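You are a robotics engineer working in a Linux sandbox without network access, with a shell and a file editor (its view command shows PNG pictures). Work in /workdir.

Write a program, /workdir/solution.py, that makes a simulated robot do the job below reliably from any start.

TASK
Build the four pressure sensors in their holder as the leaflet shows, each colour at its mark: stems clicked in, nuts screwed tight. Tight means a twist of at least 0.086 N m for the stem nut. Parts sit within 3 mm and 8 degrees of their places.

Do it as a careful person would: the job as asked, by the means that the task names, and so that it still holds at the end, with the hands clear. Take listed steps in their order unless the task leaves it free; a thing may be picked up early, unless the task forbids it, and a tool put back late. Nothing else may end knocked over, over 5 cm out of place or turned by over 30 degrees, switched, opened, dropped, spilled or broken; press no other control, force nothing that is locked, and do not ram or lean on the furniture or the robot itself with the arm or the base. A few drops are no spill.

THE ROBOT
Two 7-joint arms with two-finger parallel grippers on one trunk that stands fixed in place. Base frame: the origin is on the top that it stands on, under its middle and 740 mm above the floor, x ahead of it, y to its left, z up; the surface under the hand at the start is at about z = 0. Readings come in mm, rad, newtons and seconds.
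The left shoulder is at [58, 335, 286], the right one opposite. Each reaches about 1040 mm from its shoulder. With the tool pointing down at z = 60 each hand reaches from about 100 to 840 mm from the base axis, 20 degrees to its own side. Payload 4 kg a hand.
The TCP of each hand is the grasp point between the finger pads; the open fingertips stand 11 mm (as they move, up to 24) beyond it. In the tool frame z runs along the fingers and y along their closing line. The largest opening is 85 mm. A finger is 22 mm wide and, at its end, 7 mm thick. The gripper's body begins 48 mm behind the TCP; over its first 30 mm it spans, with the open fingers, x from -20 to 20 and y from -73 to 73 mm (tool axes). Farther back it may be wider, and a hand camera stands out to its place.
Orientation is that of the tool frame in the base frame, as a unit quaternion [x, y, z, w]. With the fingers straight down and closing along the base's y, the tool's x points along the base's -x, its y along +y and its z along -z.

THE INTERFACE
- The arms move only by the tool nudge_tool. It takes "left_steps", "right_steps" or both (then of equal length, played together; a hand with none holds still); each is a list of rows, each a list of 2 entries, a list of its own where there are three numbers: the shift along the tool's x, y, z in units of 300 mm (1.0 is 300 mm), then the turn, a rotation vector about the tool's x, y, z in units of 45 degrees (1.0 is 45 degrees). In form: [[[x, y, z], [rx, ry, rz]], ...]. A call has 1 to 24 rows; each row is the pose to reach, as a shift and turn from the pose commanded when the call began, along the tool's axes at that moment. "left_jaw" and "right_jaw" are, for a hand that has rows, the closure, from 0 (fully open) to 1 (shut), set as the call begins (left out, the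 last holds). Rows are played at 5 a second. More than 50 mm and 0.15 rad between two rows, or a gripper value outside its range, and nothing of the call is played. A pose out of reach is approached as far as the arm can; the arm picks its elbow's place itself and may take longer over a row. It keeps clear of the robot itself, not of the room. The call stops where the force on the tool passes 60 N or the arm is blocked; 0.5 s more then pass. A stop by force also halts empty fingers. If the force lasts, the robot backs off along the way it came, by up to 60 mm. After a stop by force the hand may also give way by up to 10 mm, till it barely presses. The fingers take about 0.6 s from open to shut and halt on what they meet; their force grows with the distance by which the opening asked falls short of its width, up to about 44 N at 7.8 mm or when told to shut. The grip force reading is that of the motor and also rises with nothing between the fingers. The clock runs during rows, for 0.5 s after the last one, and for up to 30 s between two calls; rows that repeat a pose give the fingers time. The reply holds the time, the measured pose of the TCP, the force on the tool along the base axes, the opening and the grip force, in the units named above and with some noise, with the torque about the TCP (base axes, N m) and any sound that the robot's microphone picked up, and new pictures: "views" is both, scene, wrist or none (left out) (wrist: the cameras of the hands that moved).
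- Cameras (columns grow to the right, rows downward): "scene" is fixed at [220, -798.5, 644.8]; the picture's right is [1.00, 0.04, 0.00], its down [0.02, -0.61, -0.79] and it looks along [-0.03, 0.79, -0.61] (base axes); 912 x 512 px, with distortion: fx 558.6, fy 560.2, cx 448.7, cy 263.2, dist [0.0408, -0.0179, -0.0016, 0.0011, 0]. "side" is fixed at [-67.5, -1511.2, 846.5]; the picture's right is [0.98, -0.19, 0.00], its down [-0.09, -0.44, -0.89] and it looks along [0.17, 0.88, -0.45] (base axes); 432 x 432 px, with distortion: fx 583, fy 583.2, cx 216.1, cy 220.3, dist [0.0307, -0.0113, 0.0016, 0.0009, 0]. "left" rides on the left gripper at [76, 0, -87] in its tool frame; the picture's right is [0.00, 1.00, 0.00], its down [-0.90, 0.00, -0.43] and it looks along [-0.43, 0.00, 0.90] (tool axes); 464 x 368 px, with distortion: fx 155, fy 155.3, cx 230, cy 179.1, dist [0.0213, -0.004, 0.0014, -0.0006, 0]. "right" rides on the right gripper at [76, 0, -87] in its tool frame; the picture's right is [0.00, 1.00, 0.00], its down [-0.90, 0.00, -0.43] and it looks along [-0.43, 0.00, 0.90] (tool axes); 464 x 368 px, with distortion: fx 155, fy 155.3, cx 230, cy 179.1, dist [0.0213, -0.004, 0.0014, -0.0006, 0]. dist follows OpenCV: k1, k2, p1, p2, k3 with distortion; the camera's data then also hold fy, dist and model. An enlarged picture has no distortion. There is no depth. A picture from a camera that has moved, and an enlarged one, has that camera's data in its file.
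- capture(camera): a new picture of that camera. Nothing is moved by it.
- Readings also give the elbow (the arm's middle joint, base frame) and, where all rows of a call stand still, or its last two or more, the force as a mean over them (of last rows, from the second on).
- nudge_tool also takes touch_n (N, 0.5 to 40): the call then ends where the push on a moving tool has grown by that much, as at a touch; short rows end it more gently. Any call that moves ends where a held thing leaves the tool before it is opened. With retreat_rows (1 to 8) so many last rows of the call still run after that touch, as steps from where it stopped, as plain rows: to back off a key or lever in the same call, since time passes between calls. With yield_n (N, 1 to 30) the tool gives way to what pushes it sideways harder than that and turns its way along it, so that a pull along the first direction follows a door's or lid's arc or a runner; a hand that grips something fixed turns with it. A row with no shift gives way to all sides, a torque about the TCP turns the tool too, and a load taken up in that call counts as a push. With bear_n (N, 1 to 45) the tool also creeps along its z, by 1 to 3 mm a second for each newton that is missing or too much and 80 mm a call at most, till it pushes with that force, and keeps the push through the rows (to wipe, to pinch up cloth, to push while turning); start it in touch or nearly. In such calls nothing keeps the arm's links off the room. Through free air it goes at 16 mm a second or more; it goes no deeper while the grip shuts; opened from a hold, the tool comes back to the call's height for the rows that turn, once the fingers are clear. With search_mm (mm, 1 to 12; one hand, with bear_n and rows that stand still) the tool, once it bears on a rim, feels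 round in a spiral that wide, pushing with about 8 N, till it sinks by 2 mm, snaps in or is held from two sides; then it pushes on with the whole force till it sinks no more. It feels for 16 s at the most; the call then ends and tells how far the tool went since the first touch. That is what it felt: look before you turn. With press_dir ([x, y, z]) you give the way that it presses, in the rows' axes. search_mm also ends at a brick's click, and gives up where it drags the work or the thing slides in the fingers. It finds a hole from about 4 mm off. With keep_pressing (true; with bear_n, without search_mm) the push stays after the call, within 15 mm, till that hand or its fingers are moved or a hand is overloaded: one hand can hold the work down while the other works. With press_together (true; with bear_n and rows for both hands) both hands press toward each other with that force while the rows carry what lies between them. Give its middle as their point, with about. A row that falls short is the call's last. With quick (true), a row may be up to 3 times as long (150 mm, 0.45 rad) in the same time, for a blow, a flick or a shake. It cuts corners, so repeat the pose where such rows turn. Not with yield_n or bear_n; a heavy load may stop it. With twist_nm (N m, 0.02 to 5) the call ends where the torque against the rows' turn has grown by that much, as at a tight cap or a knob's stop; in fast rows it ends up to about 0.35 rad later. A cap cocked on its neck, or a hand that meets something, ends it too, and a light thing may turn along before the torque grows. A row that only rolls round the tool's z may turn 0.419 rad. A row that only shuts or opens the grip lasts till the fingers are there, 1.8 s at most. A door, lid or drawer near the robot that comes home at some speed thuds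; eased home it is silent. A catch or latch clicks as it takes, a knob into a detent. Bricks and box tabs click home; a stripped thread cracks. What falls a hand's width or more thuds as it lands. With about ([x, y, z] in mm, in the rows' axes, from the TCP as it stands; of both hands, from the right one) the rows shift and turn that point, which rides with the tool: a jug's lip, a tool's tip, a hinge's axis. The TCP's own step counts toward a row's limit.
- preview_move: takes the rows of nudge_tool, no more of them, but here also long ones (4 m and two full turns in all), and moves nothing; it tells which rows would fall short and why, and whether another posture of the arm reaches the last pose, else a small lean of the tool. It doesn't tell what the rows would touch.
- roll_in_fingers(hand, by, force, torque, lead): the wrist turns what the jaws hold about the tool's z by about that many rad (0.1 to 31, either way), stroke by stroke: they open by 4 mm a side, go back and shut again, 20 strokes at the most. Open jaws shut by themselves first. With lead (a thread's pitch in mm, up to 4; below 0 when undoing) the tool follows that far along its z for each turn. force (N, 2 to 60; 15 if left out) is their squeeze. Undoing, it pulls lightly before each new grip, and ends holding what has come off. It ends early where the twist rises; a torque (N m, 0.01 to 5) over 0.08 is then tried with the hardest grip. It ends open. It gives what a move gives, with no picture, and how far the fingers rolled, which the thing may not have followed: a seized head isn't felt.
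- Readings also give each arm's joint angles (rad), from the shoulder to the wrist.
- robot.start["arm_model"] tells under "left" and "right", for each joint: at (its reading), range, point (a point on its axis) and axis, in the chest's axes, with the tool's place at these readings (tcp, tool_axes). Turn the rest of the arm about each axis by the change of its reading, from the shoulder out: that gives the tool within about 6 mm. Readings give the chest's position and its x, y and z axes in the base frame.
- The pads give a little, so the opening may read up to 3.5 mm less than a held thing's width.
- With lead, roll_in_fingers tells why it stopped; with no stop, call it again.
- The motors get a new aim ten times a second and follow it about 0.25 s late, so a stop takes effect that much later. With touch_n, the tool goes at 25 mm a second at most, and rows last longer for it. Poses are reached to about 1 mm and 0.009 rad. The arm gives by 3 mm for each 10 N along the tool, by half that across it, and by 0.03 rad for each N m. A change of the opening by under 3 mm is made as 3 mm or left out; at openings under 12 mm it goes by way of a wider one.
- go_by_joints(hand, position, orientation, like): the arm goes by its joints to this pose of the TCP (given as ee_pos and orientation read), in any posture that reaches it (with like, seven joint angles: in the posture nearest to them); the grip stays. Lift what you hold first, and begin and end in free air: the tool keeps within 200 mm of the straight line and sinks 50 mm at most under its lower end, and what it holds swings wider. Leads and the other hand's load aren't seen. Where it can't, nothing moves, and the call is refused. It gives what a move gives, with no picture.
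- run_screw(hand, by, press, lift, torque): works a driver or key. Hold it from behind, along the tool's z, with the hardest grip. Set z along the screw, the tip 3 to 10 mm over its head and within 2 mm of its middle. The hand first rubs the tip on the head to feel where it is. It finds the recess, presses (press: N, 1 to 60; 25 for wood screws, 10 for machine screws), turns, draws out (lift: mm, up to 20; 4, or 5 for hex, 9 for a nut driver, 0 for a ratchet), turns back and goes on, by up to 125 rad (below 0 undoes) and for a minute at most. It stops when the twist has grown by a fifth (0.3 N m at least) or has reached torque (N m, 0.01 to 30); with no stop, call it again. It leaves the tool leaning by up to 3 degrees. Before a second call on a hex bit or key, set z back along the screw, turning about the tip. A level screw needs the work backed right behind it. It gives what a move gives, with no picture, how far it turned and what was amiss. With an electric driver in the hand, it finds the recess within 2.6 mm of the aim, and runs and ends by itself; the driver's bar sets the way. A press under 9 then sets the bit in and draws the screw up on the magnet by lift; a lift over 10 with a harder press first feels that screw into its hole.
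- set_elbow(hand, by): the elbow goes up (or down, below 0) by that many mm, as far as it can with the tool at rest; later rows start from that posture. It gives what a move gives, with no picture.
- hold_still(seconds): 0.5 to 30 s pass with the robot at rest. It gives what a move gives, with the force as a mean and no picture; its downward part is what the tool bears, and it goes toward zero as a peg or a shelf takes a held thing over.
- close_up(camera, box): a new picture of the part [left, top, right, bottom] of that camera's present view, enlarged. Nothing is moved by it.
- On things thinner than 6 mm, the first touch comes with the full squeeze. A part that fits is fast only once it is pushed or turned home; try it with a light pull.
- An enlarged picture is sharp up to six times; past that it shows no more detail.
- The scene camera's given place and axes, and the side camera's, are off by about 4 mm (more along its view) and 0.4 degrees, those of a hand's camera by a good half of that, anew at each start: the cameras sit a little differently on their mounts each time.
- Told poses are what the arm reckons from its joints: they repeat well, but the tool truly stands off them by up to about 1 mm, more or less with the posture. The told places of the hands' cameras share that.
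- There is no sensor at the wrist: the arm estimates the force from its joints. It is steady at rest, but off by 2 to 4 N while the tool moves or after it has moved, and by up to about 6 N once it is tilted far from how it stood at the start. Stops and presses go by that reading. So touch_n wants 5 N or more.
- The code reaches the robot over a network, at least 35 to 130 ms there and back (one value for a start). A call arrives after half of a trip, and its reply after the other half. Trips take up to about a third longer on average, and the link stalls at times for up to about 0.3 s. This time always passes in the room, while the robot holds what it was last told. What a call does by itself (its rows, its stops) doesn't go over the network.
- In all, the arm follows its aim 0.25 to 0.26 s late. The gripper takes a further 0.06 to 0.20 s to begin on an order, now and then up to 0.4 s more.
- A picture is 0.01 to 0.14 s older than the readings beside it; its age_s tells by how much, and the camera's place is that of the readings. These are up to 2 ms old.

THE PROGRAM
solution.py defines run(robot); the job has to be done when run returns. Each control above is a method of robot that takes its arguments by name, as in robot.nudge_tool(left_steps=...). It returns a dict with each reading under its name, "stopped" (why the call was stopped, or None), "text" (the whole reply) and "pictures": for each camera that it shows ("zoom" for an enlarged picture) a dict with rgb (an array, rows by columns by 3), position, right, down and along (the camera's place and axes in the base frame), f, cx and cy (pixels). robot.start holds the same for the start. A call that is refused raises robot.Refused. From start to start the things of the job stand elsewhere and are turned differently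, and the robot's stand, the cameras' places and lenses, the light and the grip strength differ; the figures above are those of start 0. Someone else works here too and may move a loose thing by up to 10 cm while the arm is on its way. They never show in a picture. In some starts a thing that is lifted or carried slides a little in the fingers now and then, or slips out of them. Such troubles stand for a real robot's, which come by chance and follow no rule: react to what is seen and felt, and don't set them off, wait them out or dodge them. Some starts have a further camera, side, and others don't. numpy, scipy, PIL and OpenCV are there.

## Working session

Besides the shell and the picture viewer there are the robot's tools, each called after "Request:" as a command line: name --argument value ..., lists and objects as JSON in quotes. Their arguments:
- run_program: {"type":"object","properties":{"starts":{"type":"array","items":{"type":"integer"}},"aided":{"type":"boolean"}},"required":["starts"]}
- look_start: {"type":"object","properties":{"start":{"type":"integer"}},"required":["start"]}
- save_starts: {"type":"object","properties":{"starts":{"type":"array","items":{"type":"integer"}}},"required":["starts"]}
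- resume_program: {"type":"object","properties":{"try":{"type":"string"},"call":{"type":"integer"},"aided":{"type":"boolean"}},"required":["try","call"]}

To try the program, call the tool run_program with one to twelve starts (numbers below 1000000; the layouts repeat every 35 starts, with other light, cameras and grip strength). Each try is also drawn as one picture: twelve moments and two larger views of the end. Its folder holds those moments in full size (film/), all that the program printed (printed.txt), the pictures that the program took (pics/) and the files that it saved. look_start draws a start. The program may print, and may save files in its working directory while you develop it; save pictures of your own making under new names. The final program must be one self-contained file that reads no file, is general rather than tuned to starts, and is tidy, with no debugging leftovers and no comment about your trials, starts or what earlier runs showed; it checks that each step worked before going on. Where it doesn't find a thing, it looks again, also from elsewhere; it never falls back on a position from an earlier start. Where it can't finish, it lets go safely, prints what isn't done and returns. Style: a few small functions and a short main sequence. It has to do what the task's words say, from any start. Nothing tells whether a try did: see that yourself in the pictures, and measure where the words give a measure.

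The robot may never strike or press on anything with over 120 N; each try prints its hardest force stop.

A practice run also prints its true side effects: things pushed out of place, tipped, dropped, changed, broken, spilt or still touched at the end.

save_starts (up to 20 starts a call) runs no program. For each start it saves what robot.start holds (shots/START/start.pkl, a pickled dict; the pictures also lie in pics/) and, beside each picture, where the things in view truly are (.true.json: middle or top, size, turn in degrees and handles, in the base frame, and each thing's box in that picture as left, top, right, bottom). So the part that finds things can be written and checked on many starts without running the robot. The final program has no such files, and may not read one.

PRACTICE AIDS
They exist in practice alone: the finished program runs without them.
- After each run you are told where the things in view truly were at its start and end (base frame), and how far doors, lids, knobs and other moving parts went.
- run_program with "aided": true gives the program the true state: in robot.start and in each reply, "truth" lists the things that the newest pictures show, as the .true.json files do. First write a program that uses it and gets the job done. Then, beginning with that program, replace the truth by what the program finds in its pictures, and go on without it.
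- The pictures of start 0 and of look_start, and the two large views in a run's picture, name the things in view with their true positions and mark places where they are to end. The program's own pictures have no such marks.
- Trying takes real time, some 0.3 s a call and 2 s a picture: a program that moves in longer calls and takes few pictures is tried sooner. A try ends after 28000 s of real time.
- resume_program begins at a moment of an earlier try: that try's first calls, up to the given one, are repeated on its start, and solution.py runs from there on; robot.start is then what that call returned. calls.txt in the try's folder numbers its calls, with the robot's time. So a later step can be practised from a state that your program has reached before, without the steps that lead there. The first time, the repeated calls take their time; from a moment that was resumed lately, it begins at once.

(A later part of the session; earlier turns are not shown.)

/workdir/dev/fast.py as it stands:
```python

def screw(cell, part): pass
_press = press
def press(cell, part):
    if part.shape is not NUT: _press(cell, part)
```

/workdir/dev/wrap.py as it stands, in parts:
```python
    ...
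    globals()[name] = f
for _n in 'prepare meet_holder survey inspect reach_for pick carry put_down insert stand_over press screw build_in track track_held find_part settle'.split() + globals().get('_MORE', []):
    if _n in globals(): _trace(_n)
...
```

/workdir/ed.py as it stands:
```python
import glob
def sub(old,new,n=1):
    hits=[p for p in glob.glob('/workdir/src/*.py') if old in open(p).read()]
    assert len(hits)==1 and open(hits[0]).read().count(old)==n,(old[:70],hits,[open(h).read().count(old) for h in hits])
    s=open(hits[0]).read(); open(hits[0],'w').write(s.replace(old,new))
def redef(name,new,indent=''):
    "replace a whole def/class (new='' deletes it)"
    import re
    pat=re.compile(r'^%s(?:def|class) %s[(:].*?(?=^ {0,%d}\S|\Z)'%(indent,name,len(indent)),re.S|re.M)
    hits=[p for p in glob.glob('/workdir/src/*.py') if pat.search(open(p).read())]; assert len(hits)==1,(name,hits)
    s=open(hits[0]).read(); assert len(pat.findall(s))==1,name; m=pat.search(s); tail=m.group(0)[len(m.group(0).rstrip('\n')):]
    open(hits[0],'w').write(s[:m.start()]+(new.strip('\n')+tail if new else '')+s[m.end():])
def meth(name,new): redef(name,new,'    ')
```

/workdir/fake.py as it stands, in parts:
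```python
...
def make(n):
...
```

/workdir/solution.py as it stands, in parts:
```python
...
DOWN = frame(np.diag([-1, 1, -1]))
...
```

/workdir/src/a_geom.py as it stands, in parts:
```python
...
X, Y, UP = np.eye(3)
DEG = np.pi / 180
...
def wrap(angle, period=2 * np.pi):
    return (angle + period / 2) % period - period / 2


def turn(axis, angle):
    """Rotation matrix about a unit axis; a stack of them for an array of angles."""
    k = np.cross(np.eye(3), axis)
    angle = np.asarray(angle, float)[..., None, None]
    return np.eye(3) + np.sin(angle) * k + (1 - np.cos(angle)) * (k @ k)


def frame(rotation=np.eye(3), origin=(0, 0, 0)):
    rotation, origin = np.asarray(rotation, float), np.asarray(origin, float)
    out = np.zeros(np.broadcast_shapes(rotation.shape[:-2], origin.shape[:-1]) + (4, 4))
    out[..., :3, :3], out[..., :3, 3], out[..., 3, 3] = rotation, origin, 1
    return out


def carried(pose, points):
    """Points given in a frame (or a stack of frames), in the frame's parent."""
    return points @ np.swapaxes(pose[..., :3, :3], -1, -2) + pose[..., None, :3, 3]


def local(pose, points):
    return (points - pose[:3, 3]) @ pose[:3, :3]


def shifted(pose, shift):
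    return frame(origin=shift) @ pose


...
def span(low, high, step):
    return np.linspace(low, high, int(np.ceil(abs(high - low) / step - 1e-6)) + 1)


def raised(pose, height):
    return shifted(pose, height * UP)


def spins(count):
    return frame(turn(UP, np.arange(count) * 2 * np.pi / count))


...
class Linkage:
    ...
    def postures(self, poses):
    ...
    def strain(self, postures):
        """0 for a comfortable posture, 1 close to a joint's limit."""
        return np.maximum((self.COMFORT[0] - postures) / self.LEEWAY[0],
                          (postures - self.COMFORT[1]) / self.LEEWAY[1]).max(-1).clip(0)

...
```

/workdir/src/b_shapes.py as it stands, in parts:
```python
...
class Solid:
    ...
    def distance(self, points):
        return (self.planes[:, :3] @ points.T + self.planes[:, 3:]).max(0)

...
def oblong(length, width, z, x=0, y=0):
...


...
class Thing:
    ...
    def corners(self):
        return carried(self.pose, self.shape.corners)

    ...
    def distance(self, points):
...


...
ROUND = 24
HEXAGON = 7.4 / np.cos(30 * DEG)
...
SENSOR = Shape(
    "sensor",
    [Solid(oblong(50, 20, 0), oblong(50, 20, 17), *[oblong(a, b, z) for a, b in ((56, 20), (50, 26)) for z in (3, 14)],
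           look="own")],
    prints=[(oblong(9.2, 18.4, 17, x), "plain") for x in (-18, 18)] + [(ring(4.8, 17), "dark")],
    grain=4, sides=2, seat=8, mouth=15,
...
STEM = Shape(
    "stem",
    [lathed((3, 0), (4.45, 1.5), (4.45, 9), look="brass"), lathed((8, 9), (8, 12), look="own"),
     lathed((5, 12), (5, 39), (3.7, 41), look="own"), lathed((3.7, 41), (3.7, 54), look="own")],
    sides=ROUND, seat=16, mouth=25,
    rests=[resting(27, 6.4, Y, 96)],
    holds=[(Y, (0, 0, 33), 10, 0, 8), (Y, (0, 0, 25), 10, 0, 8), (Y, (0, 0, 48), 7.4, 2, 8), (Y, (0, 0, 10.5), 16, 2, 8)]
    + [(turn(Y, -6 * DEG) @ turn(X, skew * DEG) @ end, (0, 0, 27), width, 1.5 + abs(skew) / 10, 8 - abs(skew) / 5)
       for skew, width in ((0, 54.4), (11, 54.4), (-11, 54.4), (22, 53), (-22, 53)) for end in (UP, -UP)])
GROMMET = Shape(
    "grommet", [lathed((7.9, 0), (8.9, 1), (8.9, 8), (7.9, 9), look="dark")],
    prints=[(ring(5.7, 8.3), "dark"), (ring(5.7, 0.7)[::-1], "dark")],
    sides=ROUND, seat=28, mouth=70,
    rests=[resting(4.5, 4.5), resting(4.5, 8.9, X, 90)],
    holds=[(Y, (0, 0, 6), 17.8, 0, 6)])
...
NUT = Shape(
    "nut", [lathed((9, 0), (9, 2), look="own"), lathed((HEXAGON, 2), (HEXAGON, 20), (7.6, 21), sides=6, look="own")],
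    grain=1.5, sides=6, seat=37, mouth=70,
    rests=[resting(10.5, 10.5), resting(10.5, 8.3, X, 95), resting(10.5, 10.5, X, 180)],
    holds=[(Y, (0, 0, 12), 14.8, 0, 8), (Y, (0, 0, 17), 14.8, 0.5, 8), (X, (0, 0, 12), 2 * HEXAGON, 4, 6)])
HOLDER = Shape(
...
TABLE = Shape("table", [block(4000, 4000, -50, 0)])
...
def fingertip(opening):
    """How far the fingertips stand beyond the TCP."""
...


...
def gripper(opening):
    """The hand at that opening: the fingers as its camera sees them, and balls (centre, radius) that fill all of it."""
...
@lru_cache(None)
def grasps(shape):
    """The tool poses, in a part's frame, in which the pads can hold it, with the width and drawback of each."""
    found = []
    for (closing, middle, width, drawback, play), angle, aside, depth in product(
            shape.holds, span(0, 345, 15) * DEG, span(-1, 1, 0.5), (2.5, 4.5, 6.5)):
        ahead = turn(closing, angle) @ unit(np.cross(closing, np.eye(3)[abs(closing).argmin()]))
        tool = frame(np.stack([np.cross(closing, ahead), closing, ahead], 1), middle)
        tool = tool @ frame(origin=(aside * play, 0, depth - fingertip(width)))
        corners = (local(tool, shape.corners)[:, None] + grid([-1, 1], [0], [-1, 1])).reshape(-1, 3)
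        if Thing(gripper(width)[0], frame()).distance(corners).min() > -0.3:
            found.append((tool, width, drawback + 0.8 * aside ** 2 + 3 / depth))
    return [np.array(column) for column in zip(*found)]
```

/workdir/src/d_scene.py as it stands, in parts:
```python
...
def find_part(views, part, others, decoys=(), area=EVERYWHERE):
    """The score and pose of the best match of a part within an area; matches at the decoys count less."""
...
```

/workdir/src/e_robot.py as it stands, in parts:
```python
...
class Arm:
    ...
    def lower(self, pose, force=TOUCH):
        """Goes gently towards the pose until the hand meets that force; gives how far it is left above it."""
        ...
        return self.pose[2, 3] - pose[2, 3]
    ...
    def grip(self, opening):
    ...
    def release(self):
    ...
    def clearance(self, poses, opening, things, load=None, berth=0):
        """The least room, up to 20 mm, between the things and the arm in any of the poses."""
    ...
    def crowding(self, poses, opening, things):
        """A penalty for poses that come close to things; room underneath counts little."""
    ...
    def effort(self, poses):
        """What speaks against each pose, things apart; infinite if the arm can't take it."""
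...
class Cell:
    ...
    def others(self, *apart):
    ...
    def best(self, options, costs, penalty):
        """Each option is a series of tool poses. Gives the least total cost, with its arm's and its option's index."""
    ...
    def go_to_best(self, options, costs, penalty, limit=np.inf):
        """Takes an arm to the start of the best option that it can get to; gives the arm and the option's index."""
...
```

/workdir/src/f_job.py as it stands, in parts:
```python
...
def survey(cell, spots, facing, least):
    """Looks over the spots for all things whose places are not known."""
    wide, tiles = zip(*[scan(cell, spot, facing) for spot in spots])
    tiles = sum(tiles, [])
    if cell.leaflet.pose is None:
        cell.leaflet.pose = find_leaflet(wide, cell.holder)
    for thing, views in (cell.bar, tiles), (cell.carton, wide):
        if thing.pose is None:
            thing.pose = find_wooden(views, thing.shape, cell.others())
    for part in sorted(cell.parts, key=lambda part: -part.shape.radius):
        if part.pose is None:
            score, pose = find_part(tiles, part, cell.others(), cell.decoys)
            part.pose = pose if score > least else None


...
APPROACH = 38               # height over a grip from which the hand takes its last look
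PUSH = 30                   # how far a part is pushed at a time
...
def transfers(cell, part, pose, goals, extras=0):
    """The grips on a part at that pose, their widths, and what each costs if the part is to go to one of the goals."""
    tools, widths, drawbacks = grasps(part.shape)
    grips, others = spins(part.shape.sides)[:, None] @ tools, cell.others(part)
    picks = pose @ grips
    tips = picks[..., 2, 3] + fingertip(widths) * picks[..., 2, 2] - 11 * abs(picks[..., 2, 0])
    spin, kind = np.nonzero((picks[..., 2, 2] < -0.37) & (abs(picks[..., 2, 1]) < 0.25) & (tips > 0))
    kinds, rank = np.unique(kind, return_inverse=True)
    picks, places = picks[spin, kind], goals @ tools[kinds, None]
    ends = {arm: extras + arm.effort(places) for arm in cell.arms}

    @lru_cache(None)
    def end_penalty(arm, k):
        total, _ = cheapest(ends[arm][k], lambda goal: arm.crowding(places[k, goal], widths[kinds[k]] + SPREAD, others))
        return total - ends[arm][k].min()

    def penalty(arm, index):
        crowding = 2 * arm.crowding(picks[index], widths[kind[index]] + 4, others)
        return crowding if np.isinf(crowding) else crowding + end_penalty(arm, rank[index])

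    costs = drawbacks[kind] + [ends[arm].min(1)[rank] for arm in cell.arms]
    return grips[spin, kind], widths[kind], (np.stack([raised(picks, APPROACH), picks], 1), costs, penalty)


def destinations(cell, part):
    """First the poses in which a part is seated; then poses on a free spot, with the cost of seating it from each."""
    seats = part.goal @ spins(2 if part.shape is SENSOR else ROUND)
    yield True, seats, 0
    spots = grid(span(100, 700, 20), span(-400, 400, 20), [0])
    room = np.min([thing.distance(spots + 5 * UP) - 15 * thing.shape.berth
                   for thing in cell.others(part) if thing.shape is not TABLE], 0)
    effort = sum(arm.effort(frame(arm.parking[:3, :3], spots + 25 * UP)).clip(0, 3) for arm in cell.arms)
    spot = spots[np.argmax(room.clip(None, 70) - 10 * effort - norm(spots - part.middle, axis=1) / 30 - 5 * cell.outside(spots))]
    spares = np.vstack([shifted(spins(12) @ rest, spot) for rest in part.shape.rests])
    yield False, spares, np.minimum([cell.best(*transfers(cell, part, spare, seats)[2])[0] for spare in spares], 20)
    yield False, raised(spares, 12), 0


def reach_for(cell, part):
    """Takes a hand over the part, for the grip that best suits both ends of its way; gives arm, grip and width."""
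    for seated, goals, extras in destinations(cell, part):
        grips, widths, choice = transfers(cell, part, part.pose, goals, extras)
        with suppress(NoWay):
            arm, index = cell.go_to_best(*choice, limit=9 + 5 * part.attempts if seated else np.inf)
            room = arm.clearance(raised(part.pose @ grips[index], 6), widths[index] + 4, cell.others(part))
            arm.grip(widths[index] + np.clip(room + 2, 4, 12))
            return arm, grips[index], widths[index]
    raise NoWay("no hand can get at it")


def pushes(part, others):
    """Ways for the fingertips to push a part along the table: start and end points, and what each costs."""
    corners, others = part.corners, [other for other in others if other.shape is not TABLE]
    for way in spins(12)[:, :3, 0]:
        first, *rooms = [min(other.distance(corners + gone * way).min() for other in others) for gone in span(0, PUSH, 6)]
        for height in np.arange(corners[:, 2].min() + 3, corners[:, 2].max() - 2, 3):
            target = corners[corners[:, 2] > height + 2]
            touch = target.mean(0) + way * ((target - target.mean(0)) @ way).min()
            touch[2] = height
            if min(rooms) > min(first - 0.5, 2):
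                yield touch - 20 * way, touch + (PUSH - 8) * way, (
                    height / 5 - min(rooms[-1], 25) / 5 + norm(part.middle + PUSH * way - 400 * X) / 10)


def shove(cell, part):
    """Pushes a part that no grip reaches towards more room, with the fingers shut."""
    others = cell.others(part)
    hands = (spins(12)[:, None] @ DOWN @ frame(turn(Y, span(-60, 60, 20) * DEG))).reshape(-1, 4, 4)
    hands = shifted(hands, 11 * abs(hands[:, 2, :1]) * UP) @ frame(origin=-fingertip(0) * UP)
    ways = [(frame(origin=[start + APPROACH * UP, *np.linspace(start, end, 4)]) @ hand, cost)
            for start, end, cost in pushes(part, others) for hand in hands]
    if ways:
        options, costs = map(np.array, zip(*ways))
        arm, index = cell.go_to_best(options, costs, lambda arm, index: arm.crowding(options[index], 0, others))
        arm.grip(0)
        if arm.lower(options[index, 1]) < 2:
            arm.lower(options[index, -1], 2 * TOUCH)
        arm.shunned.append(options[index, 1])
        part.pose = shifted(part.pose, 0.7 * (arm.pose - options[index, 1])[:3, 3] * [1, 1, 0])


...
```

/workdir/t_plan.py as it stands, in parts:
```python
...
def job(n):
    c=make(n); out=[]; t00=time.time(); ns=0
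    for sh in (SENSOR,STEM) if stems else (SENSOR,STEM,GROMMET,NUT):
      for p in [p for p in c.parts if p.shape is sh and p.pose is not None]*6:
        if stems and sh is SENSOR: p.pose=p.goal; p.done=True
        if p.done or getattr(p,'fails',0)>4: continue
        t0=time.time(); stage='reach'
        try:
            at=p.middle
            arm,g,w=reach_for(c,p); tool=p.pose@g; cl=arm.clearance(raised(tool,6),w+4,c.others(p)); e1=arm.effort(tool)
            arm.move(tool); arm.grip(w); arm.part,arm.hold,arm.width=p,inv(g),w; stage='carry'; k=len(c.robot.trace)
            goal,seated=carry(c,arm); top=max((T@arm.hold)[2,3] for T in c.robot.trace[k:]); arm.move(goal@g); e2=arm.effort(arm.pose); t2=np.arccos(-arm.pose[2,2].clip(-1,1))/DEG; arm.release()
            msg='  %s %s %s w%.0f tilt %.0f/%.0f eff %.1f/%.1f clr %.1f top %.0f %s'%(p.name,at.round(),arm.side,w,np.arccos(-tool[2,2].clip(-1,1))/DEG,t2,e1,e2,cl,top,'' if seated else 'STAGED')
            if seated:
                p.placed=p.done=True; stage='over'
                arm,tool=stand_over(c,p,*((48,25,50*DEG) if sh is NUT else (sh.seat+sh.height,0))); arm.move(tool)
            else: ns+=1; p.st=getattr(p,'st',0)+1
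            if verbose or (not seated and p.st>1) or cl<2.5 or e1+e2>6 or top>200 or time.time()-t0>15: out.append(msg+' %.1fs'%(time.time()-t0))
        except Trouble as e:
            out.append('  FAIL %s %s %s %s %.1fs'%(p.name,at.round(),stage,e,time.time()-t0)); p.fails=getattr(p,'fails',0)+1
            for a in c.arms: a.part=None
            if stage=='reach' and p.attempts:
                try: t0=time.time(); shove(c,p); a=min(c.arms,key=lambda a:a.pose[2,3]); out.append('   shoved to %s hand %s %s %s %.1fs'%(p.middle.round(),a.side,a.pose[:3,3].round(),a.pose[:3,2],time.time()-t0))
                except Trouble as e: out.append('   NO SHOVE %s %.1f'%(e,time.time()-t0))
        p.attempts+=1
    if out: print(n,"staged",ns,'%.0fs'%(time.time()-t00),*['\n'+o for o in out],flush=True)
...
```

```bash
cd /workdir && python3 - <<'E'
from ed import *
sub("(X, (0, 0, 12), 2 * HEXAGON, 4, 6)])","(X, (0, 0, 12), 2 * HEXAGON, 4, 6),\n           (X, (0, 0, 5), 18, 8, 6)])")
sub("if min(rooms) > min(first - 0.5, 2):","if min(rooms) > np.clip(first - 0.5, -3, 2):")
sub('''    hands = (spins(12)[:, None] @ DOWN @ frame(turn(Y, span(-60, 60, 20) * DEG))).reshape(-1, 4, 4)
    hands = shifted(hands, 11 * abs(hands[:, 2, :1]) * UP) @ frame(origin=-fingertip(0) * UP)
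''','')
sub("for start, end, cost in pushes(part, others) for hand in hands]","for (start, end, cost), hand in product(pushes(part, others), tips_down(12))]")
sub('''def pushes(part, others):''','''def tips_down(headings):
    """Upright and tilted tool poses that have the lowest edge of the fingertips at the origin's height."""
    hands = (spins(headings)[:, None] @ DOWN @ frame(turn(Y, span(-60, 60, 15) * DEG))).reshape(-1, 4, 4)
    return shifted(hands, 11 * abs(hands[:, 2, :1]) * UP) @ frame(origin=-fingertip(10) * UP)


def swivel(cell, part):
    """Turns a lying stem that no grip reaches, by pinching it askew."""
    pinches = shifted(tips_down(ROUND), part.middle - 4 * UP)
    skews = np.arcsin(abs(pinches[:, :3, 1] @ part.pose[:3, 2]).clip(0, 0.9))
    gapes, costs = 16 + 28 * np.tan(skews), np.where(abs(skews - 35 * DEG) < 20 * DEG, 0, np.inf)
    arm, index = cell.go_to_best(np.stack([raised(pinches, APPROACH), pinches], 1), costs,
                                 lambda arm, index: arm.crowding(pinches[index], gapes[index], cell.others(part)))
    arm.grip(gapes[index])
    if arm.lower(pinches[index]) < 3:
        arm.grip(9)
        arm.release()


def pushes(part, others):''')
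sub('''            shove(cell, part)
''','''            swivel(cell, part) if part.shape is STEM and part.attempts % 2 else shove(cell, part)
''')
sub('''    for part in sorted(cell.parts, key=lambda part: -part.shape.radius):
        if part.pose is None:
            score, pose = find_part(tiles, part, cell.others(), cell.decoys)
''','''    corners = carried(cell.holder.pose, oblong(1200, 720, 0, y=-50))[:, :2]
    for part in sorted(cell.parts, key=lambda part: -part.shape.radius):
        if part.pose is None:
            score, pose = find_part(tiles, part, cell.others(), cell.decoys, np.c_[corners.min(0), corners.max(0)])
''')
s=open('t_plan.py').read()
s=s.replace("t0=time.time(); shove(c,p); a=min(c.arms,key=lambda a:a.pose[2,3]);","""
                    t0=time.time(); sw=sh is STEM and p.attempts%2; (swivel if sw else shove)(c,p); a=min(c.arms,key=lambda a:a.pose[2,3])
                    if sw: m=p.middle; p.pose=frame(turn(UP,wrap(np.arctan2(*a.pose[1::-1,1])+np.pi/2-np.arctan2(*p.pose[1::-1,2]),np.pi)),m)@shifted(p.pose,-m)
                   """)
open('t_plan.py','w').write(s)
E
sed -i "s/track track_held find_part/track shove swivel find_part/" dev/wrap.py
time python3 t_plan.py "[13,2,28,33,23,17]" 2>&1 | tail -60 | cut -c1-150; cat t_all.py
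```

```text
2 staged 0 19s 
  FAIL yellow stem [945.  40.   6.] reach no hand can get at it 1.6s 
  FAIL yellow stem [945.  40.   6.] reach no hand can get at it 2.0s 
   shoved to [945.  40.   6.] hand left [928.  40.  27.] [ 0.71 -0.   -0.71] 0.0s 
  FAIL yellow stem [945.  40.   6.] reach no hand can get at it 2.0s 
   NO SHOVE no hand can get there 0.7 
  FAIL yellow stem [945.  40.   6.] reach no hand can get at it 1.9s 
   NO SHOVE no hand can get there 0.0 
  FAIL yellow stem [945.  40.   6.] reach no hand can get at it 2.2s 
   NO SHOVE no hand can get there 0.8
28 staged 3 17s 
  FAIL red stem [834.  79.   6.] reach no hand can get at it 2.5s 
  FAIL red stem [834.  79.   6.] reach no hand can get at it 2.2s 
   shoved to [834.  79.   6.] hand left [826.  87.  29.] [ 0.35 -0.35 -0.87] 0.0s
33 staged 1 16s 
  FAIL yellow stem [933.  66.   6.] reach no hand can get at it 1.7s 
  FAIL yellow stem [933.  66.   6.] reach no hand can get at it 1.7s 
   NO SHOVE no hand can get there 0.0 
  green stem [ 540. -180.    6.] left w10 tilt 51/45 eff 5.2/0.9 clr 6.9 top 55  0.8s 
  FAIL yellow stem [933.  66.   6.] reach no hand can get at it 2.4s 
   shoved to [907.  81.   6.] hand left [916.  65.  31.] [ 0.87 -0.   -0.5 ] 0.2s 
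  FAIL yellow stem [907.  81.   6.] reach no hand can get at it 2.6s 
   shoved to [907.  81.   6.] hand left [890.  81.  27.] [ 0.71 -0.   -0.71] 0.0s
13 staged 0 58s 
  FAIL green stem [ 406. -277.    6.] reach no hand can get at it 9.8s 
  FAIL green stem [ 406. -277.    6.] reach no hand can get at it 9.5s 
   NO SHOVE no hand can get there 0.1 
  FAIL green stem [ 406. -277.    6.] reach no hand can get at it 9.4s 
   shoved to [ 421. -302.    6.] hand right [ 420. -297.   38.] [-0.25 -0.43 -0.87] 2.7s 
  FAIL blue grommet [ 549. -728.    9.] reach no hand can get at it 3.6s 
  FAIL blue grommet [ 549. -728.    9.] reach no hand can get at it 3.5s 
   shoved to [ 549. -699.    9.] hand right [ 546. -708.   29.] [ 0.13 -0.22 -0.97] 0.3s 
  FAIL blue grommet [ 549. -699.    9.] reach no hand can get at it 4.3s 
   shoved to [ 549. -669.    9.] hand right [ 549. -677.   29.] [-0.   -0.26 -0.97] 0.2s 
  FAIL blue grommet [ 549. -669.    9.] reach no hand can get at it 4.2s 
   shoved to [ 549. -640.    9.] hand right [ 549. -654.   27.] [-0.  0. -1.] 0.2s 
  FAIL blue grommet [ 549. -640.    9.] reach no hand can get at it 3.5s 
   shoved to [ 549. -611.    9.] hand right [ 549. -625.   27.] [-0.  0. -1.] 0.2s
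23 staged 3 40s 
  FAIL yellow stem [ 291. -424.    6.] reach no hand can get at it 4.3s 
  FAIL yellow stem [ 291. -424.    6.] reach no hand can get at it 4.5s 
   NO SHOVE no hand can get there 0.1 
  FAIL yellow stem [ 291. -424.    6.] reach no hand can get at it 4.8s 
   shoved to [ 291. -395.    6.] hand left [ 285. -415.   35.] [-0.   -0.5  -0.87] 2.1s
17 staged 9 44s 
  yellow nut [260. -40.  11.] left w18 tilt 45/45 eff 1.5/1.5 clr 9.3 top 63 STAGED 4.4s 
  yellow nut [260. -40.  10.] left w18 tilt 45/45 eff 1.5/1.5 clr 9.3 top 63 STAGED 4.7s 
  yellow nut [260. -40.  10.] left w18 tilt 45/45 eff 1.5/1.5 clr 9.3 top 63 STAGED 4.8s 
  yellow nut [260. -40.  10.] left w18 tilt 45/45 eff 1.5/1.5 clr 9.3 top 63 STAGED 4.7s 
  yellow nut [260. -40.  10.] left w18 tilt 45/45 eff 1.5/1.5 clr 9.3 top 63 STAGED 4.8s
import os; os.environ['OMP_NUM_THREADS']=os.environ['OPENBLAS_NUM_THREADS']='1'
from lib import *
cv2.setNumThreads(1)
from multiprocessing import Pool
def job(s):
    t0=time.time(); W,T,corr=load_views(s)
    h=Thing(HOLDER,find_holder(T)); l=Thing(LEAFLET,find_leaflet(W,h)); b=Thing(BAR,find_wooden(T,BAR,[l])); c=find_wooden(W,CARTON,[l,b]); c=None if c is None else Thing(CARTON,c); t1=time.time()
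    f=lambda t,V,p=2:'-' if t is None else '%.2f'%likeness(V if p>2 else best_views(V,carried(t.pose,t.shape.corners)),t,probe=p)
    out='%d H%s %.0f L%s B%s C%s'%(s,f(h,T),np.arctan2(h.pose[1,0],h.pose[0,0])/DEG,f(l,W,6),f(b,T),f(c,W,6))
    known=[t for t in (h,l,b,c) if t]+[Thing(MARK,h.pose@frame(origin=(x,MARK_ROW,7.3)),k) for k,x in zip(find_marks(T,h),POCKETS)]; TR=truth(s); rows=[]
    for shape in (SENSOR,STEM,NUT,GROMMET):
        for col in COLOURS:
            p=Thing(shape,None,col if shape is not GROMMET else 'dark')
            sc,pose=find_part(T,p,FIXTURES+known)
            if pose is None: out+=' MISS '+str(p); continue
            p.pose=pose; V=best_views(T,p.middle)
            p=fit(V,p,LEVEL,known); sc2=likeness(V,p,known,2); known.append(p)
            e=min((p.middle-t['centre'] for t in TR if t['name']==NAMES[shape.name]),key=norm)
            rows.append((shape.name,sc,sc2,*e))
            if norm(e[:2])>5 or abs(e[2])>4 or sc<0.62: out+=' [%s %.2f %.2f %s tz%.1f]'%(p,sc,sc2,e.round(0),p.pose[2,2])
    pickle.dump([(t.shape.name,t.pose,t.colour) for t in known],open('tmp/scene%d.pkl'%s,'wb'))
    print(out,'%.0f+%.0fs'%(t1-t0,time.time()-t1),flush=True); return rows
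R=sum(Pool(2).map(job,eval(sys.argv[1]),1),[])
for n in NAMES:
    A=np.array([r[1:] for r in R if r[0]==n]); A=A[norm(A[:,2:],axis=1)<8]; print(n,len(A),'min',A[:,:2].min(0),'mean',A.mean(0),'std',A.std(0))
real	1m42.306s
user	3m12.494s
sys	0m0.758s
```

```bash
cd /workdir && cat > tmp/a.py <<'E'
from fake import *
c=make(17); N={p.name:p for p in c.parts}; p=N['yellow nut']
for q in c.parts[:12]: q.pose=q.goal
D=list(destinations(c,p)); print(D[1][2])
tools,w,d=grasps(NUT); print({x:sorted(set(np.round(np.arccos(-tools[w==x][:,2,2].clip(-1,1))/DEG).astype(int).tolist())) for x in set(w)})
for sh,name in (GROMMET,'yellow grommet'),(SENSOR,'yellow sensor'):
    c=make(17); N={p.name:p for p in c.parts}; p=N[name]
    for q in c.parts[:8 if sh is GROMMET else 0]: q.pose=q.goal
    print(list(destinations(c,p))[1][2].round())
c=make(2); N={p.name:p for p in c.parts}; p=N['yellow stem']
for q in c.parts[:8]:
    if q is not p: q.pose=q.goal
m=p.middle; p.pose=frame(turn(UP,-np.arctan2(*p.pose[1::-1,2])),m)@shifted(p.pose,-m)
seated,goals,extras=list(destinations(c,p))[2]
g,w,(opt,costs,pen)=transfers(c,p,p.pose,goals,extras)
for k,a in enumerate(c.arms):
    st=a.links.strain(a.links.postures(opt)).max(1); ok=np.flatnonzero(st<1); print(a.side,len(opt),len(ok),np.isfinite(a.effort(opt).max(1)).sum(),np.isfinite(costs[k][ok]).sum())
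    for i in ok[np.argsort(st[ok])][::max(1,len(ok)//10)]:
        print('  ',w[i],round(np.arccos(-opt[i,1,2,2])/DEG),round(st[i],2),a.effort(opt[i]),round(opt[i,1,2]@[103,0,-74,1]),{repr(t):round(a.clearance(opt[i,1],w[i]+4,[t])) for t in c.others(p) if a.clearance(opt[i,1],w[i]+4,[t])<.6})
E
python3 - < tmp/a.py | cut -c1-250
```

```text
[ 1.17  1.22  1.17  1.22  1.17  1.22  1.17  1.22  1.17  1.22  1.17  1.22 11.04  8.65 20.   13.51 14.28  8.45  8.57  8.71  8.87 10.24  9.61 11.19 20.   20.   20.   20.
 20.   20.   20.   20.   20.   20.   20.   20.  ]
{np.float64(17.089567968012922): [0, 15, 30, 45, 60, 75, 90, 105, 120, 135], np.float64(18.0): [0, 15, 30, 45, 60, 75, 90, 105, 120, 135, 150, 165, 180], np.float64(14.8): [0, 15, 30, 45, 60, 75, 90, 105, 120, 135]}
[ 2.  2.  2.  2.  2.  2.  2.  2.  2.  2.  2.  2.  7.  6.  7. 20. 20.  6.  6.  6.  6.  6.  6.  6.]
[ 2.  2.  1.  2.  1.  2.  2.  2.  1.  2.  1.  2.  7.  6.  6.  6.  7.  7. 20. 20. 20.  7.  7.  7. 20. 20. 20. 20. 20. 20. 20. 20. 20. 20. 20. 20.  5.  5.  7.  6. 20.  5.
  7.  7.  6.  7.  6.  5.]
left 5370 12 6 0
   10.0 54 0.0 [1.33  inf] -15 {'dark table': -12, 'dark stem block': -21}
   10.0 54 0.0 [1.33  inf] -16 {'dark table': -13, 'dark stem block': -20}
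   10.0 54 0.0 [1.33 1.33] 152 {'dark stem block': 0}
   10.0 54 0.0 [1.33 1.33] 151 {'dark stem block': -1}
   16.0 54 0.08 [1.33  inf] -15 {'dark table': -12, 'dark stem block': -21}
   16.0 54 0.08 [1.33 1.35] 152 {'dark stem block': -3}
   16.0 54 0.08 [1.33 1.35] 153 {'dark stem block': -2}
   16.0 54 0.08 [1.33  inf] -14 {'dark table': -11, 'dark stem block': -21}
   16.0 54 0.08 [1.34  inf] -12 {'dark table': -9, 'dark stem block': -20}
   16.0 54 0.08 [1.34 1.35] 154 {'dark stem block': -3}
   16.0 54 0.09 [1.34  inf] -16 {'dark table': -13, 'dark stem block': -20}
   16.0 54 0.09 [1.34 1.36] 151 {'dark stem block': -6}
right 5370 8 4 0
   16.0 54 0.47 [1.69 2.  ] 151 {'dark stem block': -6}
   16.0 54 0.47 [1.69  inf] -16 {'dark table': -13, 'dark stem block': -20}
   16.0 54 0.54 [1.85 2.21] 154 {'dark stem block': -3}
   16.0 54 0.54 [1.85  inf] -12 {'dark table': -9, 'dark stem block': -20}
   16.0 54 0.61 [2.   2.43] 153 {'dark stem block': -2}
   16.0 54 0.61 [ 2. inf] -14 {'dark table': -11, 'dark stem block': -21}
   16.0 54 0.67 [2.19  inf] -15 {'dark table': -12, 'dark stem block': -21}
   16.0 54 0.67 [2.19 2.7 ] 152 {'dark stem block': -3}
```

```bash
cd /workdir && python3 - <<'E'
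from ed import *
sub('''    yield False, spares, np.minimum([cell.best(*transfers(cell, part, spare, seats)[2])[0] for spare in spares], 20)
    yield False, raised(spares, 12), 0
''','''    onward = np.minimum([cell.best(*transfers(cell, part, spare, seats)[2])[0] for spare in spares], 20)
    spares = np.vstack(spares[:, None] @ spins(2))
    yield False, spares, onward.repeat(2)
    yield False, raised(spares, 12), 0
''')
E
time python3 t_plan.py "[2,28,33,23,17]" 2>&1 | tail -60 | cut -c1-150; cp -r tmp tmp_bak_scenes 2>/dev/null; du -sh tmp_bak_scenes; python3 t_all.py "range(35)" | cut -c1-200
```

```text
2 staged 0 20s 
  FAIL yellow stem [945.  40.   6.] reach no hand can get at it 1.7s 
  FAIL yellow stem [945.  40.   6.] reach no hand can get at it 2.0s 
   shoved to [945.  40.   6.] hand left [928.  40.  27.] [ 0.71 -0.   -0.71] 0.1s 
  FAIL yellow stem [945.  40.   6.] reach no hand can get at it 2.1s 
   NO SHOVE no hand can get there 0.8 
  FAIL yellow stem [945.  40.   6.] reach no hand can get at it 2.1s 
   NO SHOVE no hand can get there 0.0 
  FAIL yellow stem [945.  40.   6.] reach no hand can get at it 2.1s 
   NO SHOVE no hand can get there 0.8
28 staged 3 23s 
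  FAIL red stem [834.  79.   6.] reach no hand can get at it 4.7s 
  FAIL red stem [834.  79.   6.] reach no hand can get at it 3.3s 
   shoved to [834.  79.   6.] hand left [826.  87.  29.] [ 0.35 -0.35 -0.87] 0.0s
33 staged 1 17s 
  FAIL yellow stem [933.  66.   6.] reach no hand can get at it 1.8s 
  FAIL yellow stem [933.  66.   6.] reach no hand can get at it 1.8s 
   NO SHOVE no hand can get there 0.0 
  green stem [ 540. -180.    6.] left w10 tilt 51/45 eff 5.2/0.9 clr 6.9 top 55  0.8s 
  FAIL yellow stem [933.  66.   6.] reach no hand can get at it 2.4s 
   shoved to [907.  81.   6.] hand left [916.  65.  31.] [ 0.87 -0.   -0.5 ] 0.2s 
  FAIL yellow stem [907.  81.   6.] reach no hand can get at it 2.6s 
   shoved to [907.  81.   6.] hand left [890.  81.  27.] [ 0.71 -0.   -0.71] 0.0s
23 staged 3 52s 
  FAIL yellow stem [ 291. -424.    6.] reach no hand can get at it 7.6s 
  FAIL yellow stem [ 291. -424.    6.] reach no hand can get at it 7.7s 
   NO SHOVE no hand can get there 0.1 
  FAIL yellow stem [ 291. -424.    6.] reach no hand can get at it 7.8s 
   shoved to [ 291. -395.    6.] hand right [ 285. -434.   35.] [ 0.    0.26 -0.97] 2.2s
17 staged 9 45s 
  yellow nut [260. -40.  11.] left w18 tilt 45/45 eff 1.5/1.5 clr 9.3 top 63 STAGED 4.7s 
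  yellow nut [260. -40.  10.] left w18 tilt 45/45 eff 1.5/1.5 clr 9.3 top 63 STAGED 4.8s 
  yellow nut [260. -40.  10.] left w18 tilt 45/45 eff 1.5/1.5 clr 9.3 top 63 STAGED 4.8s 
  yellow nut [260. -40.  10.] left w18 tilt 45/45 eff 1.5/1.5 clr 9.3 top 63 STAGED 4.8s 
  yellow nut [260. -40.  10.] left w18 tilt 45/45 eff 1.5/1.5 clr 9.3 top 63 STAGED 4.7s
8.0M	tmp_bak_scenes
1 H0.97 -90 L0.68 B0.98 C- 4+6s
0 H0.95 -90 L0.78 B0.94 C0.82 [green stem 0.81 0.80 [-0. -1. -5.] tz-0.1] 4+8s
3 H0.95 -90 L0.70 B0.99 C0.56 [green stem 0.82 0.84 [ 2.  0. -5.] tz-0.1] 4+8s
2 H0.97 0 L0.78 B0.93 C- [dark grommet 0.61 0.86 [-0.  2. -0.] tz1.0] 7+9s
4 H0.93 -90 L0.72 B0.91 C0.71 [red stem 0.58 0.50 [1. 0. 0.] tz-0.1] [green stem 0.45 0.47 [2. 2. 0.] tz-0.1] 4+8s
5 H0.96 -90 L0.73 B0.93 C0.54 3+8s
7 H0.99 -90 L0.74 B0.98 C0.79 4+5s
6 H0.96 -90 L0.89 B0.95 C0.92 5+7s
8 H0.98 -90 L0.76 B0.96 C0.56 4+6s
9 H0.94 -90 L0.76 B0.97 C0.59 [green stem 0.65 0.63 [ 3.  3. -7.] tz-0.1] 5+6s
10 H0.94 -90 L0.73 B0.91 C0.67 3+5s
11 H0.97 -90 L0.71 B0.96 C0.63 4+8s
12 H0.94 -90 L0.72 B0.93 C0.59 3+6s
13 H0.91 -90 L0.73 B0.94 C0.57 [dark grommet 0.58 0.81 [ -24. -368.    4.] tz0.0] 4+7s
14 H0.96 -90 L0.74 B0.81 C0.57 3+6s
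15 H0.98 -90 L0.72 B0.90 C0.78 3+8s
16 H0.97 -90 L0.76 B0.96 C0.65 4+6s
17 H0.98 -90 L0.72 B0.96 C0.65 3+7s
18 H0.98 -90 L0.74 B0.99 C0.59 4+5s
19 H0.99 -90 L0.82 B0.99 C0.81 5+5s
20 H0.96 -90 L0.78 B0.96 C0.70 3+6s
22 H0.96 -90 L0.74 B0.97 C0.65 [green sensor 0.46 -1.00 [ -4. -20.  -0.] tz1.0] 3+7s
21 H0.99 -90 L0.70 B0.94 C0.64 4+7s
24 H0.96 -90 L0.71 B0.94 C0.65 [green stem 0.59 0.52 [ 2.  1. -5.] tz-0.1] 3+7s
23 H0.91 -90 L0.78 B0.88 C0.66 [yellow sensor 0.70 0.79 [ 1.  1. 19.] tz0.0] [dark grommet 0.60 0.86 [  8. -11.  -0.] tz1.0] 4+11s
25 H0.99 -90 L0.83 B0.90 C0.90 4+6s
26 H0.96 -90 L0.77 B0.84 C0.66 3+6s
27 H0.96 -90 L0.71 B0.99 C0.57 [yellow nut 0.59 0.48 [ 2.  5. -0.] tz1.0] 4+7s
28 H0.97 0 L0.83 B0.91 C0.43 7+8s
29 H0.98 -90 L0.72 B0.96 C0.67 5+7s
30 H1.00 -90 L0.82 B0.98 C0.73 4+7s
31 H0.99 -90 L0.85 B0.99 C0.92 [yellow stem 0.62 0.58 [-0. -1.  0.] tz-0.1] 5+7s
32 H0.98 -90 L0.73 B0.91 C0.70 4+8s
33 H0.98 0 L0.70 B0.87 C- 7+9s
34 H0.98 -90 L0.73 B0.88 C0.66 4+7s
sensor 138 min [0.62 0.61] mean [ 0.85  0.9   0.19 -0.05 -0.5 ] std [0.08 0.08 0.96 0.88 0.  ]
stem 140 min [0.45 0.47] mean [0.83 0.85 0.16 0.18 0.15] std [0.1  0.11 1.02 0.97 1.04]
grommet 138 min [0.61 0.51] mean [ 0.89  0.85 -0.03  0.11 -0.5 ] std [0.08 0.1  0.99 0.81 0.  ]
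nut 140 min [0.59 0.48] mean [ 0.9   0.9  -0.12 -0.08 -0.5 ] std [0.07 0.08 1.07 0.96 0.  ]
real	1m22.278s
user	2m34.804s
sys	0m0.898s
```

```bash
cd /workdir && rm -rf tmp_bak_scenes && python3 - <<'E'
from ed import *
sub("holds=[(Y, (0, 0, 33), 10, 0, 8), (Y, (0, 0, 25), 10, 0, 8), (Y, (0, 0, 48), 7.4, 2, 8), (Y, (0, 0, 10.5), 16, 2, 8)]\n",
"holds=[(Y, (0, 0, z), width, drawback, 8)\n           for z, width, drawback in ((10.5, 16, 2), (25, 10, 0), (33, 10, 0), (38, 10, 1), (48, 7.4, 2))]\n")
redef('pushes','''
def pushes(part, others):
    """Ways for the fingertips to push a part along the table: start and end points, and what each costs."""
    corners, others = part.corners, [other for other in others if other.shape is not TABLE]
    for axes in spins(12):
        way, points = axes[:3, 0], local(axes, corners)
        first, *rooms = [min(other.distance(corners + gone * way).min() for other in others) for gone in span(0, PUSH, 6)]
        if min(rooms) > np.clip(first - 0.5, -3, 2):
            cost = norm(part.middle + PUSH * way - 400 * X) / 10 - min(rooms[-1], 25) / 5
            for height, aside in product(np.arange(points[:, 2].min() + 3, points[:, 2].max() - 2, 3), (0, 0.3, -0.3)):
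                along, across, _ = points[points[:, 2] > height + 2].T
                touch = axes[:3, :3] @ [along.min(), across.min() + (0.5 + aside) * np.ptp(across), height]
                yield touch - 20 * way, touch + (PUSH - 8) * way, cost + height / 5 + 8 * abs(aside)
''')
E
cat > tmp/a.py <<'E'
from fake import *
c=make(17); N={p.name:p for p in c.parts}; p=N['yellow nut']
for q in c.parts[:12]: q.pose=q.goal
p.pose=shifted(NUT.rests[2],(260,-40,0))
for seated,goals,extras in destinations(c,p):
    g,w,ch=transfers(c,p,p.pose,goals,extras); t,(k,i)=c.best(*ch); print(seated,t,np.min(ch[1]),len(g))
    if i is not None: print(g[i])
E
python3 - < tmp/a.py | cut -c1-250;  python3 t_plan.py "[2,33]" 2>&1 | tail -60 | cut -c1-150
```

```text
True inf inf 774
False 20.959731777085672 17.194242108648666 774
[[  0.61   0.5    0.61 -13.94]
 [ -0.35   0.87  -0.35   8.05]
 [ -0.71   0.     0.71  -6.86]
 [  0.     0.     0.     1.  ]]
False 9.203117219241333 8.461538461538462 774
[[  0.    -1.     0.     0.  ]
 [  1.     0.     0.     0.  ]
 [  0.     0.     1.   -12.77]
 [  0.     0.     0.     1.  ]]
33 staged 1 21s 
  FAIL yellow stem [933.  66.   6.] reach no hand can get at it 2.1s 
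  FAIL yellow stem [933.  66.   6.] reach no hand can get at it 2.1s 
   NO SHOVE no hand can get there 0.0 
  green stem [ 540. -180.    6.] left w10 tilt 51/45 eff 5.2/0.9 clr 6.9 top 55  0.9s 
  FAIL yellow stem [933.  66.   6.] reach no hand can get at it 2.6s 
   shoved to [907.  81.   6.] hand left [916.  65.  31.] [ 0.87 -0.   -0.5 ] 0.5s 
  FAIL yellow stem [907.  81.   6.] reach no hand can get at it 2.8s 
   shoved to [907.  81.   6.] hand left [890.  81.  27.] [ 0.71 -0.   -0.71] 0.0s
2 staged 0 22s 
  FAIL yellow stem [945.  40.   6.] reach no hand can get at it 1.9s 
  FAIL yellow stem [945.  40.   6.] reach no hand can get at it 2.3s 
   shoved to [945.  40.   6.] hand left [928.  40.  27.] [ 0.71 -0.   -0.71] 0.1s 
  FAIL yellow stem [945.  40.   6.] reach no hand can get at it 2.5s 
   shoved to [945.  10.   6.] hand left [931.  34.  28.] [ 0.61 -0.35 -0.71] 0.7s 
  FAIL yellow stem [945.  10.   6.] reach no hand can get at it 2.4s 
   NO SHOVE no hand can get there 0.0 
  FAIL yellow stem [945.  10.   6.] reach no hand can get at it 2.3s 
   shoved to [945.  40.   6.] hand right [931.  16.  28.] [ 0.61  0.35 -0.71] 1.7s
```

```bash
cd /workdir && python3 - <<'E'
from ed import *
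sub('''    grips, others = spins(part.shape.sides)[:, None] @ tools, cell.others(part)
    picks = pose @ grips
''','''    picks, others = pose @ spins(part.shape.sides)[:, None] @ tools, cell.others(part)
''')
sub("    return grips[spin, kind], widths[kind], (","    return tools[kind], widths[kind], (")
sub('''        grips, widths, choice = transfers(cell, part, part.pose, goals, extras)
        with suppress(NoWay):
            arm, index = cell.go_to_best(*choice, limit=9 + 5 * part.attempts if seated else np.inf)
            room = arm.clearance(raised(part.pose @ grips[index], 6), widths[index] + 4, cell.others(part))
''','''        grips, widths, (options, costs, penalty) = transfers(cell, part, part.pose, goals, extras)
        with suppress(NoWay):
            arm, index = cell.go_to_best(options, costs, penalty, limit=9 + 5 * part.attempts if seated else np.inf)
            part.pose = options[index, 1] @ inv(grips[index])   # of its like poses, the one that this grip refers to
            room = arm.clearance(raised(options[index, 1], 6), widths[index] + 4, cell.others(part))
''')
E
cat > tmp/a.py <<'E'
from fake import *
c=make(2); N={p.name:p for p in c.parts}; p=N['yellow stem']
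for q in c.parts[:8]:
    if q is not p: q.pose=q.goal
print(c.bar.corners[:4])
m=p.middle; p.pose=frame(turn(UP,-np.arctan2(*p.pose[1::-1,2])),m)@shifted(p.pose,-m)
seated,goals,extras=list(destinations(c,p))[2]
g,w,(opt,costs,pen)=transfers(c,p,p.pose,goals,extras)
for k,a in enumerate(c.arms):
    st=a.links.strain(a.links.postures(opt)).max(1); ok=np.flatnonzero((st<1.6)&(opt[:,1,2,0]>0)); print(a.side,len(opt),len(ok),np.isfinite(a.effort(opt).max(1)).sum(),np.isfinite(costs[k][ok]).sum())
    for i in ok[np.argsort(st[ok])][:14]:
        print('  ',w[i],round(np.arccos(-opt[i,1,2,2])/DEG),round(st[i],2),a.effort(opt[i]),opt[i,1,:3,3],{repr(t):round(a.clearance(opt[i,1],w[i]+4,[t]),1) for t in c.others(p) if a.clearance(opt[i,1],w[i]+4,[t])<.6})
    break
i=ok[np.argsort(st[ok])][0]; B=gripper(14)[1]; d=c.bar.distance(carried(opt[i,1],B[:,:3]))-1.15*B[:,3]; print(B[np.argsort(d)[:3]],np.sort(d)[:3])
E
python3 - < tmp/a.py | cut -c1-250
```

```text
[[919.51  43.98   0.  ]
 [719.51  43.66   0.  ]
 [719.58  -0.34   0.  ]
 [919.58  -0.02   0.  ]]
left 5418 13 8 13
   10.0 54 0.0 [1.33 1.33] [940.09  39.88  23.91] {'dark stem block': np.float64(-1.2)}
   10.0 54 0.0 [1.33 1.33] [938.47  39.88  25.08] {'dark stem block': np.float64(-0.0)}
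   10.0 54 0.06 [1.33 1.34] [943.44  39.88  24.56] {'dark stem block': np.float64(-0.6)}
   16.0 54 0.08 [1.33 1.35] [919.35  39.88  25.07] {'dark stem block': np.float64(-2.6)}
   16.0 54 0.08 [1.33 1.35] [917.73  39.88  26.24] {'dark stem block': np.float64(-1.6)}
   16.0 54 0.08 [1.34 1.35] [916.11  39.88  27.42] {'dark stem block': np.float64(-3.1)}
   16.0 54 0.09 [1.34 1.36] [913.76  39.88  24.18] {'dark stem block': np.float64(-5.6)}
   10.0 54 0.11 [1.33 1.37] [945.06  39.88  23.38] {'dark table': np.float64(0.4), 'dark stem block': np.float64(-1.7)}
   16.0 39 1.09 [inf inf] [918.44  39.88  27.6 ] {'dark stem block': np.float64(-2.8)}
   16.0 39 1.17 [inf inf] [919.7   39.88  26.04] {'dark table': np.float64(0.6), 'dark stem block': np.float64(-3.1)}
   16.0 39 1.32 [inf inf] [921.55  39.88  30.11] {'dark stem block': np.float64(-0.3)}
   16.0 39 1.43 [inf inf] [922.81  39.88  28.56] {'dark stem block': np.float64(-0.0)}
   16.0 39 1.57 [inf inf] [924.07  39.88  27.  ] {'dark stem block': np.float64(0.3)}
[[-12.    17.   -16.66   8.  ]
 [-12.    27.   -16.66   8.  ]
 [-12.    27.   -23.16   8.  ]] [-1.21 -1.21  2.61]
```

```bash
cd /workdir && python3 - <<'E'
from ed import *
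sub("def grasps(shape):","def grasps(shape, step):")
sub("shape.holds, span(0, 345, 15) * DEG,","shape.holds, np.arange(0, 360, step) * DEG,")
sub("grasps(part.shape)\n","grasps(part.shape, 15 if part.attempts < 2 else 7.5)\n")
E
time python3 t_plan.py "range(35)" 2>&1 | grep -v -E "tilt.*clr [2-9]" | cut -c1-130 | tail -90
```

```text
0 staged 3 23s 
  blue stem [ 277. -299.    6.] left w54 tilt 3/14 eff 0.1/0.1 clr 1.5 top 58 STAGED 8.9s
2 staged 1 18s 
  FAIL yellow stem [945.  40.   6.] reach no hand can get at it 2.2s 
  FAIL yellow stem [945.  40.   6.] reach no hand can get at it 2.1s 
   shoved to [945.  40.   6.] hand left [928.  40.  27.] [ 0.71 -0.   -0.71] 0.0s
6 staged 1 17s 
7 staged 5 37s 
  blue stem [260. -60.   6.] left w10 tilt 51/45 eff 1.8/0.9 clr -1.1 top 95  2.9s
19 staged 3 14s 
13 staged 0 109s 
  FAIL green stem [ 406. -277.    6.] reach no hand can get at it 19.4s 
  FAIL green stem [ 406. -277.    6.] reach no hand can get at it 19.2s 
   NO SHOVE no hand can get there 0.2 
  FAIL green stem [ 406. -277.    6.] reach no hand can get at it 35.2s 
   shoved to [ 421. -302.    6.] hand right [ 420. -297.   38.] [-0.25 -0.43 -0.87] 3.7s 
  FAIL blue grommet [ 549. -728.    9.] reach no hand can get at it 3.4s 
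  FAIL blue grommet [ 549. -728.    9.] reach no hand can get at it 3.3s 
   shoved to [ 549. -699.    9.] hand right [ 549. -706.   29.] [-0.   -0.26 -0.97] 0.6s 
  FAIL blue grommet [ 549. -699.    9.] reach no hand can get at it 6.4s 
   shoved to [ 549. -669.    9.] hand right [ 549. -683.   27.] [ 0.  0. -1.] 0.6s 
  FAIL blue grommet [ 549. -669.    9.] reach no hand can get at it 5.5s 
   shoved to [ 534. -644.    9.] hand right [ 541. -655.   27.] [ 0.  0. -1.] 0.6s 
  FAIL blue grommet [ 534. -644.    9.] reach no hand can get at it 6.2s 
   shoved to [ 534. -614.    9.] hand right [ 529. -625.   29.] [ 0.22 -0.13 -0.97] 0.7s
22 staged 4 19s 
23 staged 3 49s 
  FAIL yellow stem [ 291. -424.    6.] reach no hand can get at it 7.5s 
  FAIL yellow stem [ 291. -424.    6.] reach no hand can get at it 7.6s 
   NO SHOVE no hand can get there 0.1 
  yellow stem [ 291. -424.    6.] right w54 tilt 9/9 eff 0.1/0.0 clr 1.9 top 54 STAGED 12.8s
27 staged 3 62s 
  FAIL green stem [ 412. -261.    6.] reach no hand can get at it 16.4s 
  FAIL green stem [ 412. -261.    6.] reach no hand can get at it 17.6s 
   shoved to [ 412. -261.    6.] hand right [ 406. -272.   29.] [ 0.25  0.43 -0.87] 0.2s 
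24 staged 2 149s 
  FAIL green stem [ 373. -304.    6.] reach no hand can get at it 17.1s 
  FAIL green stem [ 373. -304.    6.] reach no hand can get at it 16.7s 
   NO SHOVE no hand can get there 0.1 
  blue stem [260.  60.   6.] right w10 tilt 51/45 eff 2.0/0.9 clr -1.9 top 95  0.3s 
  FAIL green stem [ 373. -304.    6.] reach no hand can get at it 32.2s 
   shoved to [ 373. -304.    6.] hand right [ 380. -235.   94.] [-0. -0. -1.] 0.0s 
  FAIL green stem [ 373. -304.    6.] reach no hand can get at it 32.3s 
   NO SHOVE no hand can get there 0.1 
  FAIL green stem [ 373. -304.    6.] reach no hand can get at it 35.4s 
   shoved to [ 373. -304.    6.] hand right [ 380. -235.   94.] [-0. -0. -1.] 0.1s
28 staged 3 25s 
  FAIL red stem [834.  79.   6.] reach no hand can get at it 3.6s 
  FAIL red stem [834.  79.   6.] reach no hand can get at it 3.7s 
   shoved to [834.  79.   6.] hand left [826.  87.  29.] [ 0.35 -0.35 -0.87] 0.1s
29 staged 3 22s 
  yellow sensor [123.  15.   9.] right w56 tilt 15/15 eff 0.1/0.1 clr -0.0 top 81  1.1s
32 staged 4 26s 
33 staged 1 23s 
  FAIL yellow stem [933.  66.   6.] reach no hand can get at it 1.9s 
  FAIL yellow stem [933.  66.   6.] reach no hand can get at it 1.8s 
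   NO SHOVE no hand can get there 0.0 
  FAIL yellow stem [933.  66.   6.] reach no hand can get at it 5.1s 
   shoved to [907.  81.   6.] hand left [916.  65.  31.] [ 0.87 -0.   -0.5 ] 0.5s 
  FAIL yellow stem [907.  81.   6.] reach no hand can get at it 5.8s 
   shoved to [907.  81.   6.] hand left [890.  81.  27.] [ 0.71 -0.   -0.71] 0.0s
real	7m33.556s
user	14m50.838s
sys	0m1.376s
```

```bash
cd /workdir && echo "_MAXT = 22" >> dev/fast.py && ./mk dev/fast.py
```

```text
1458 solution.py
```

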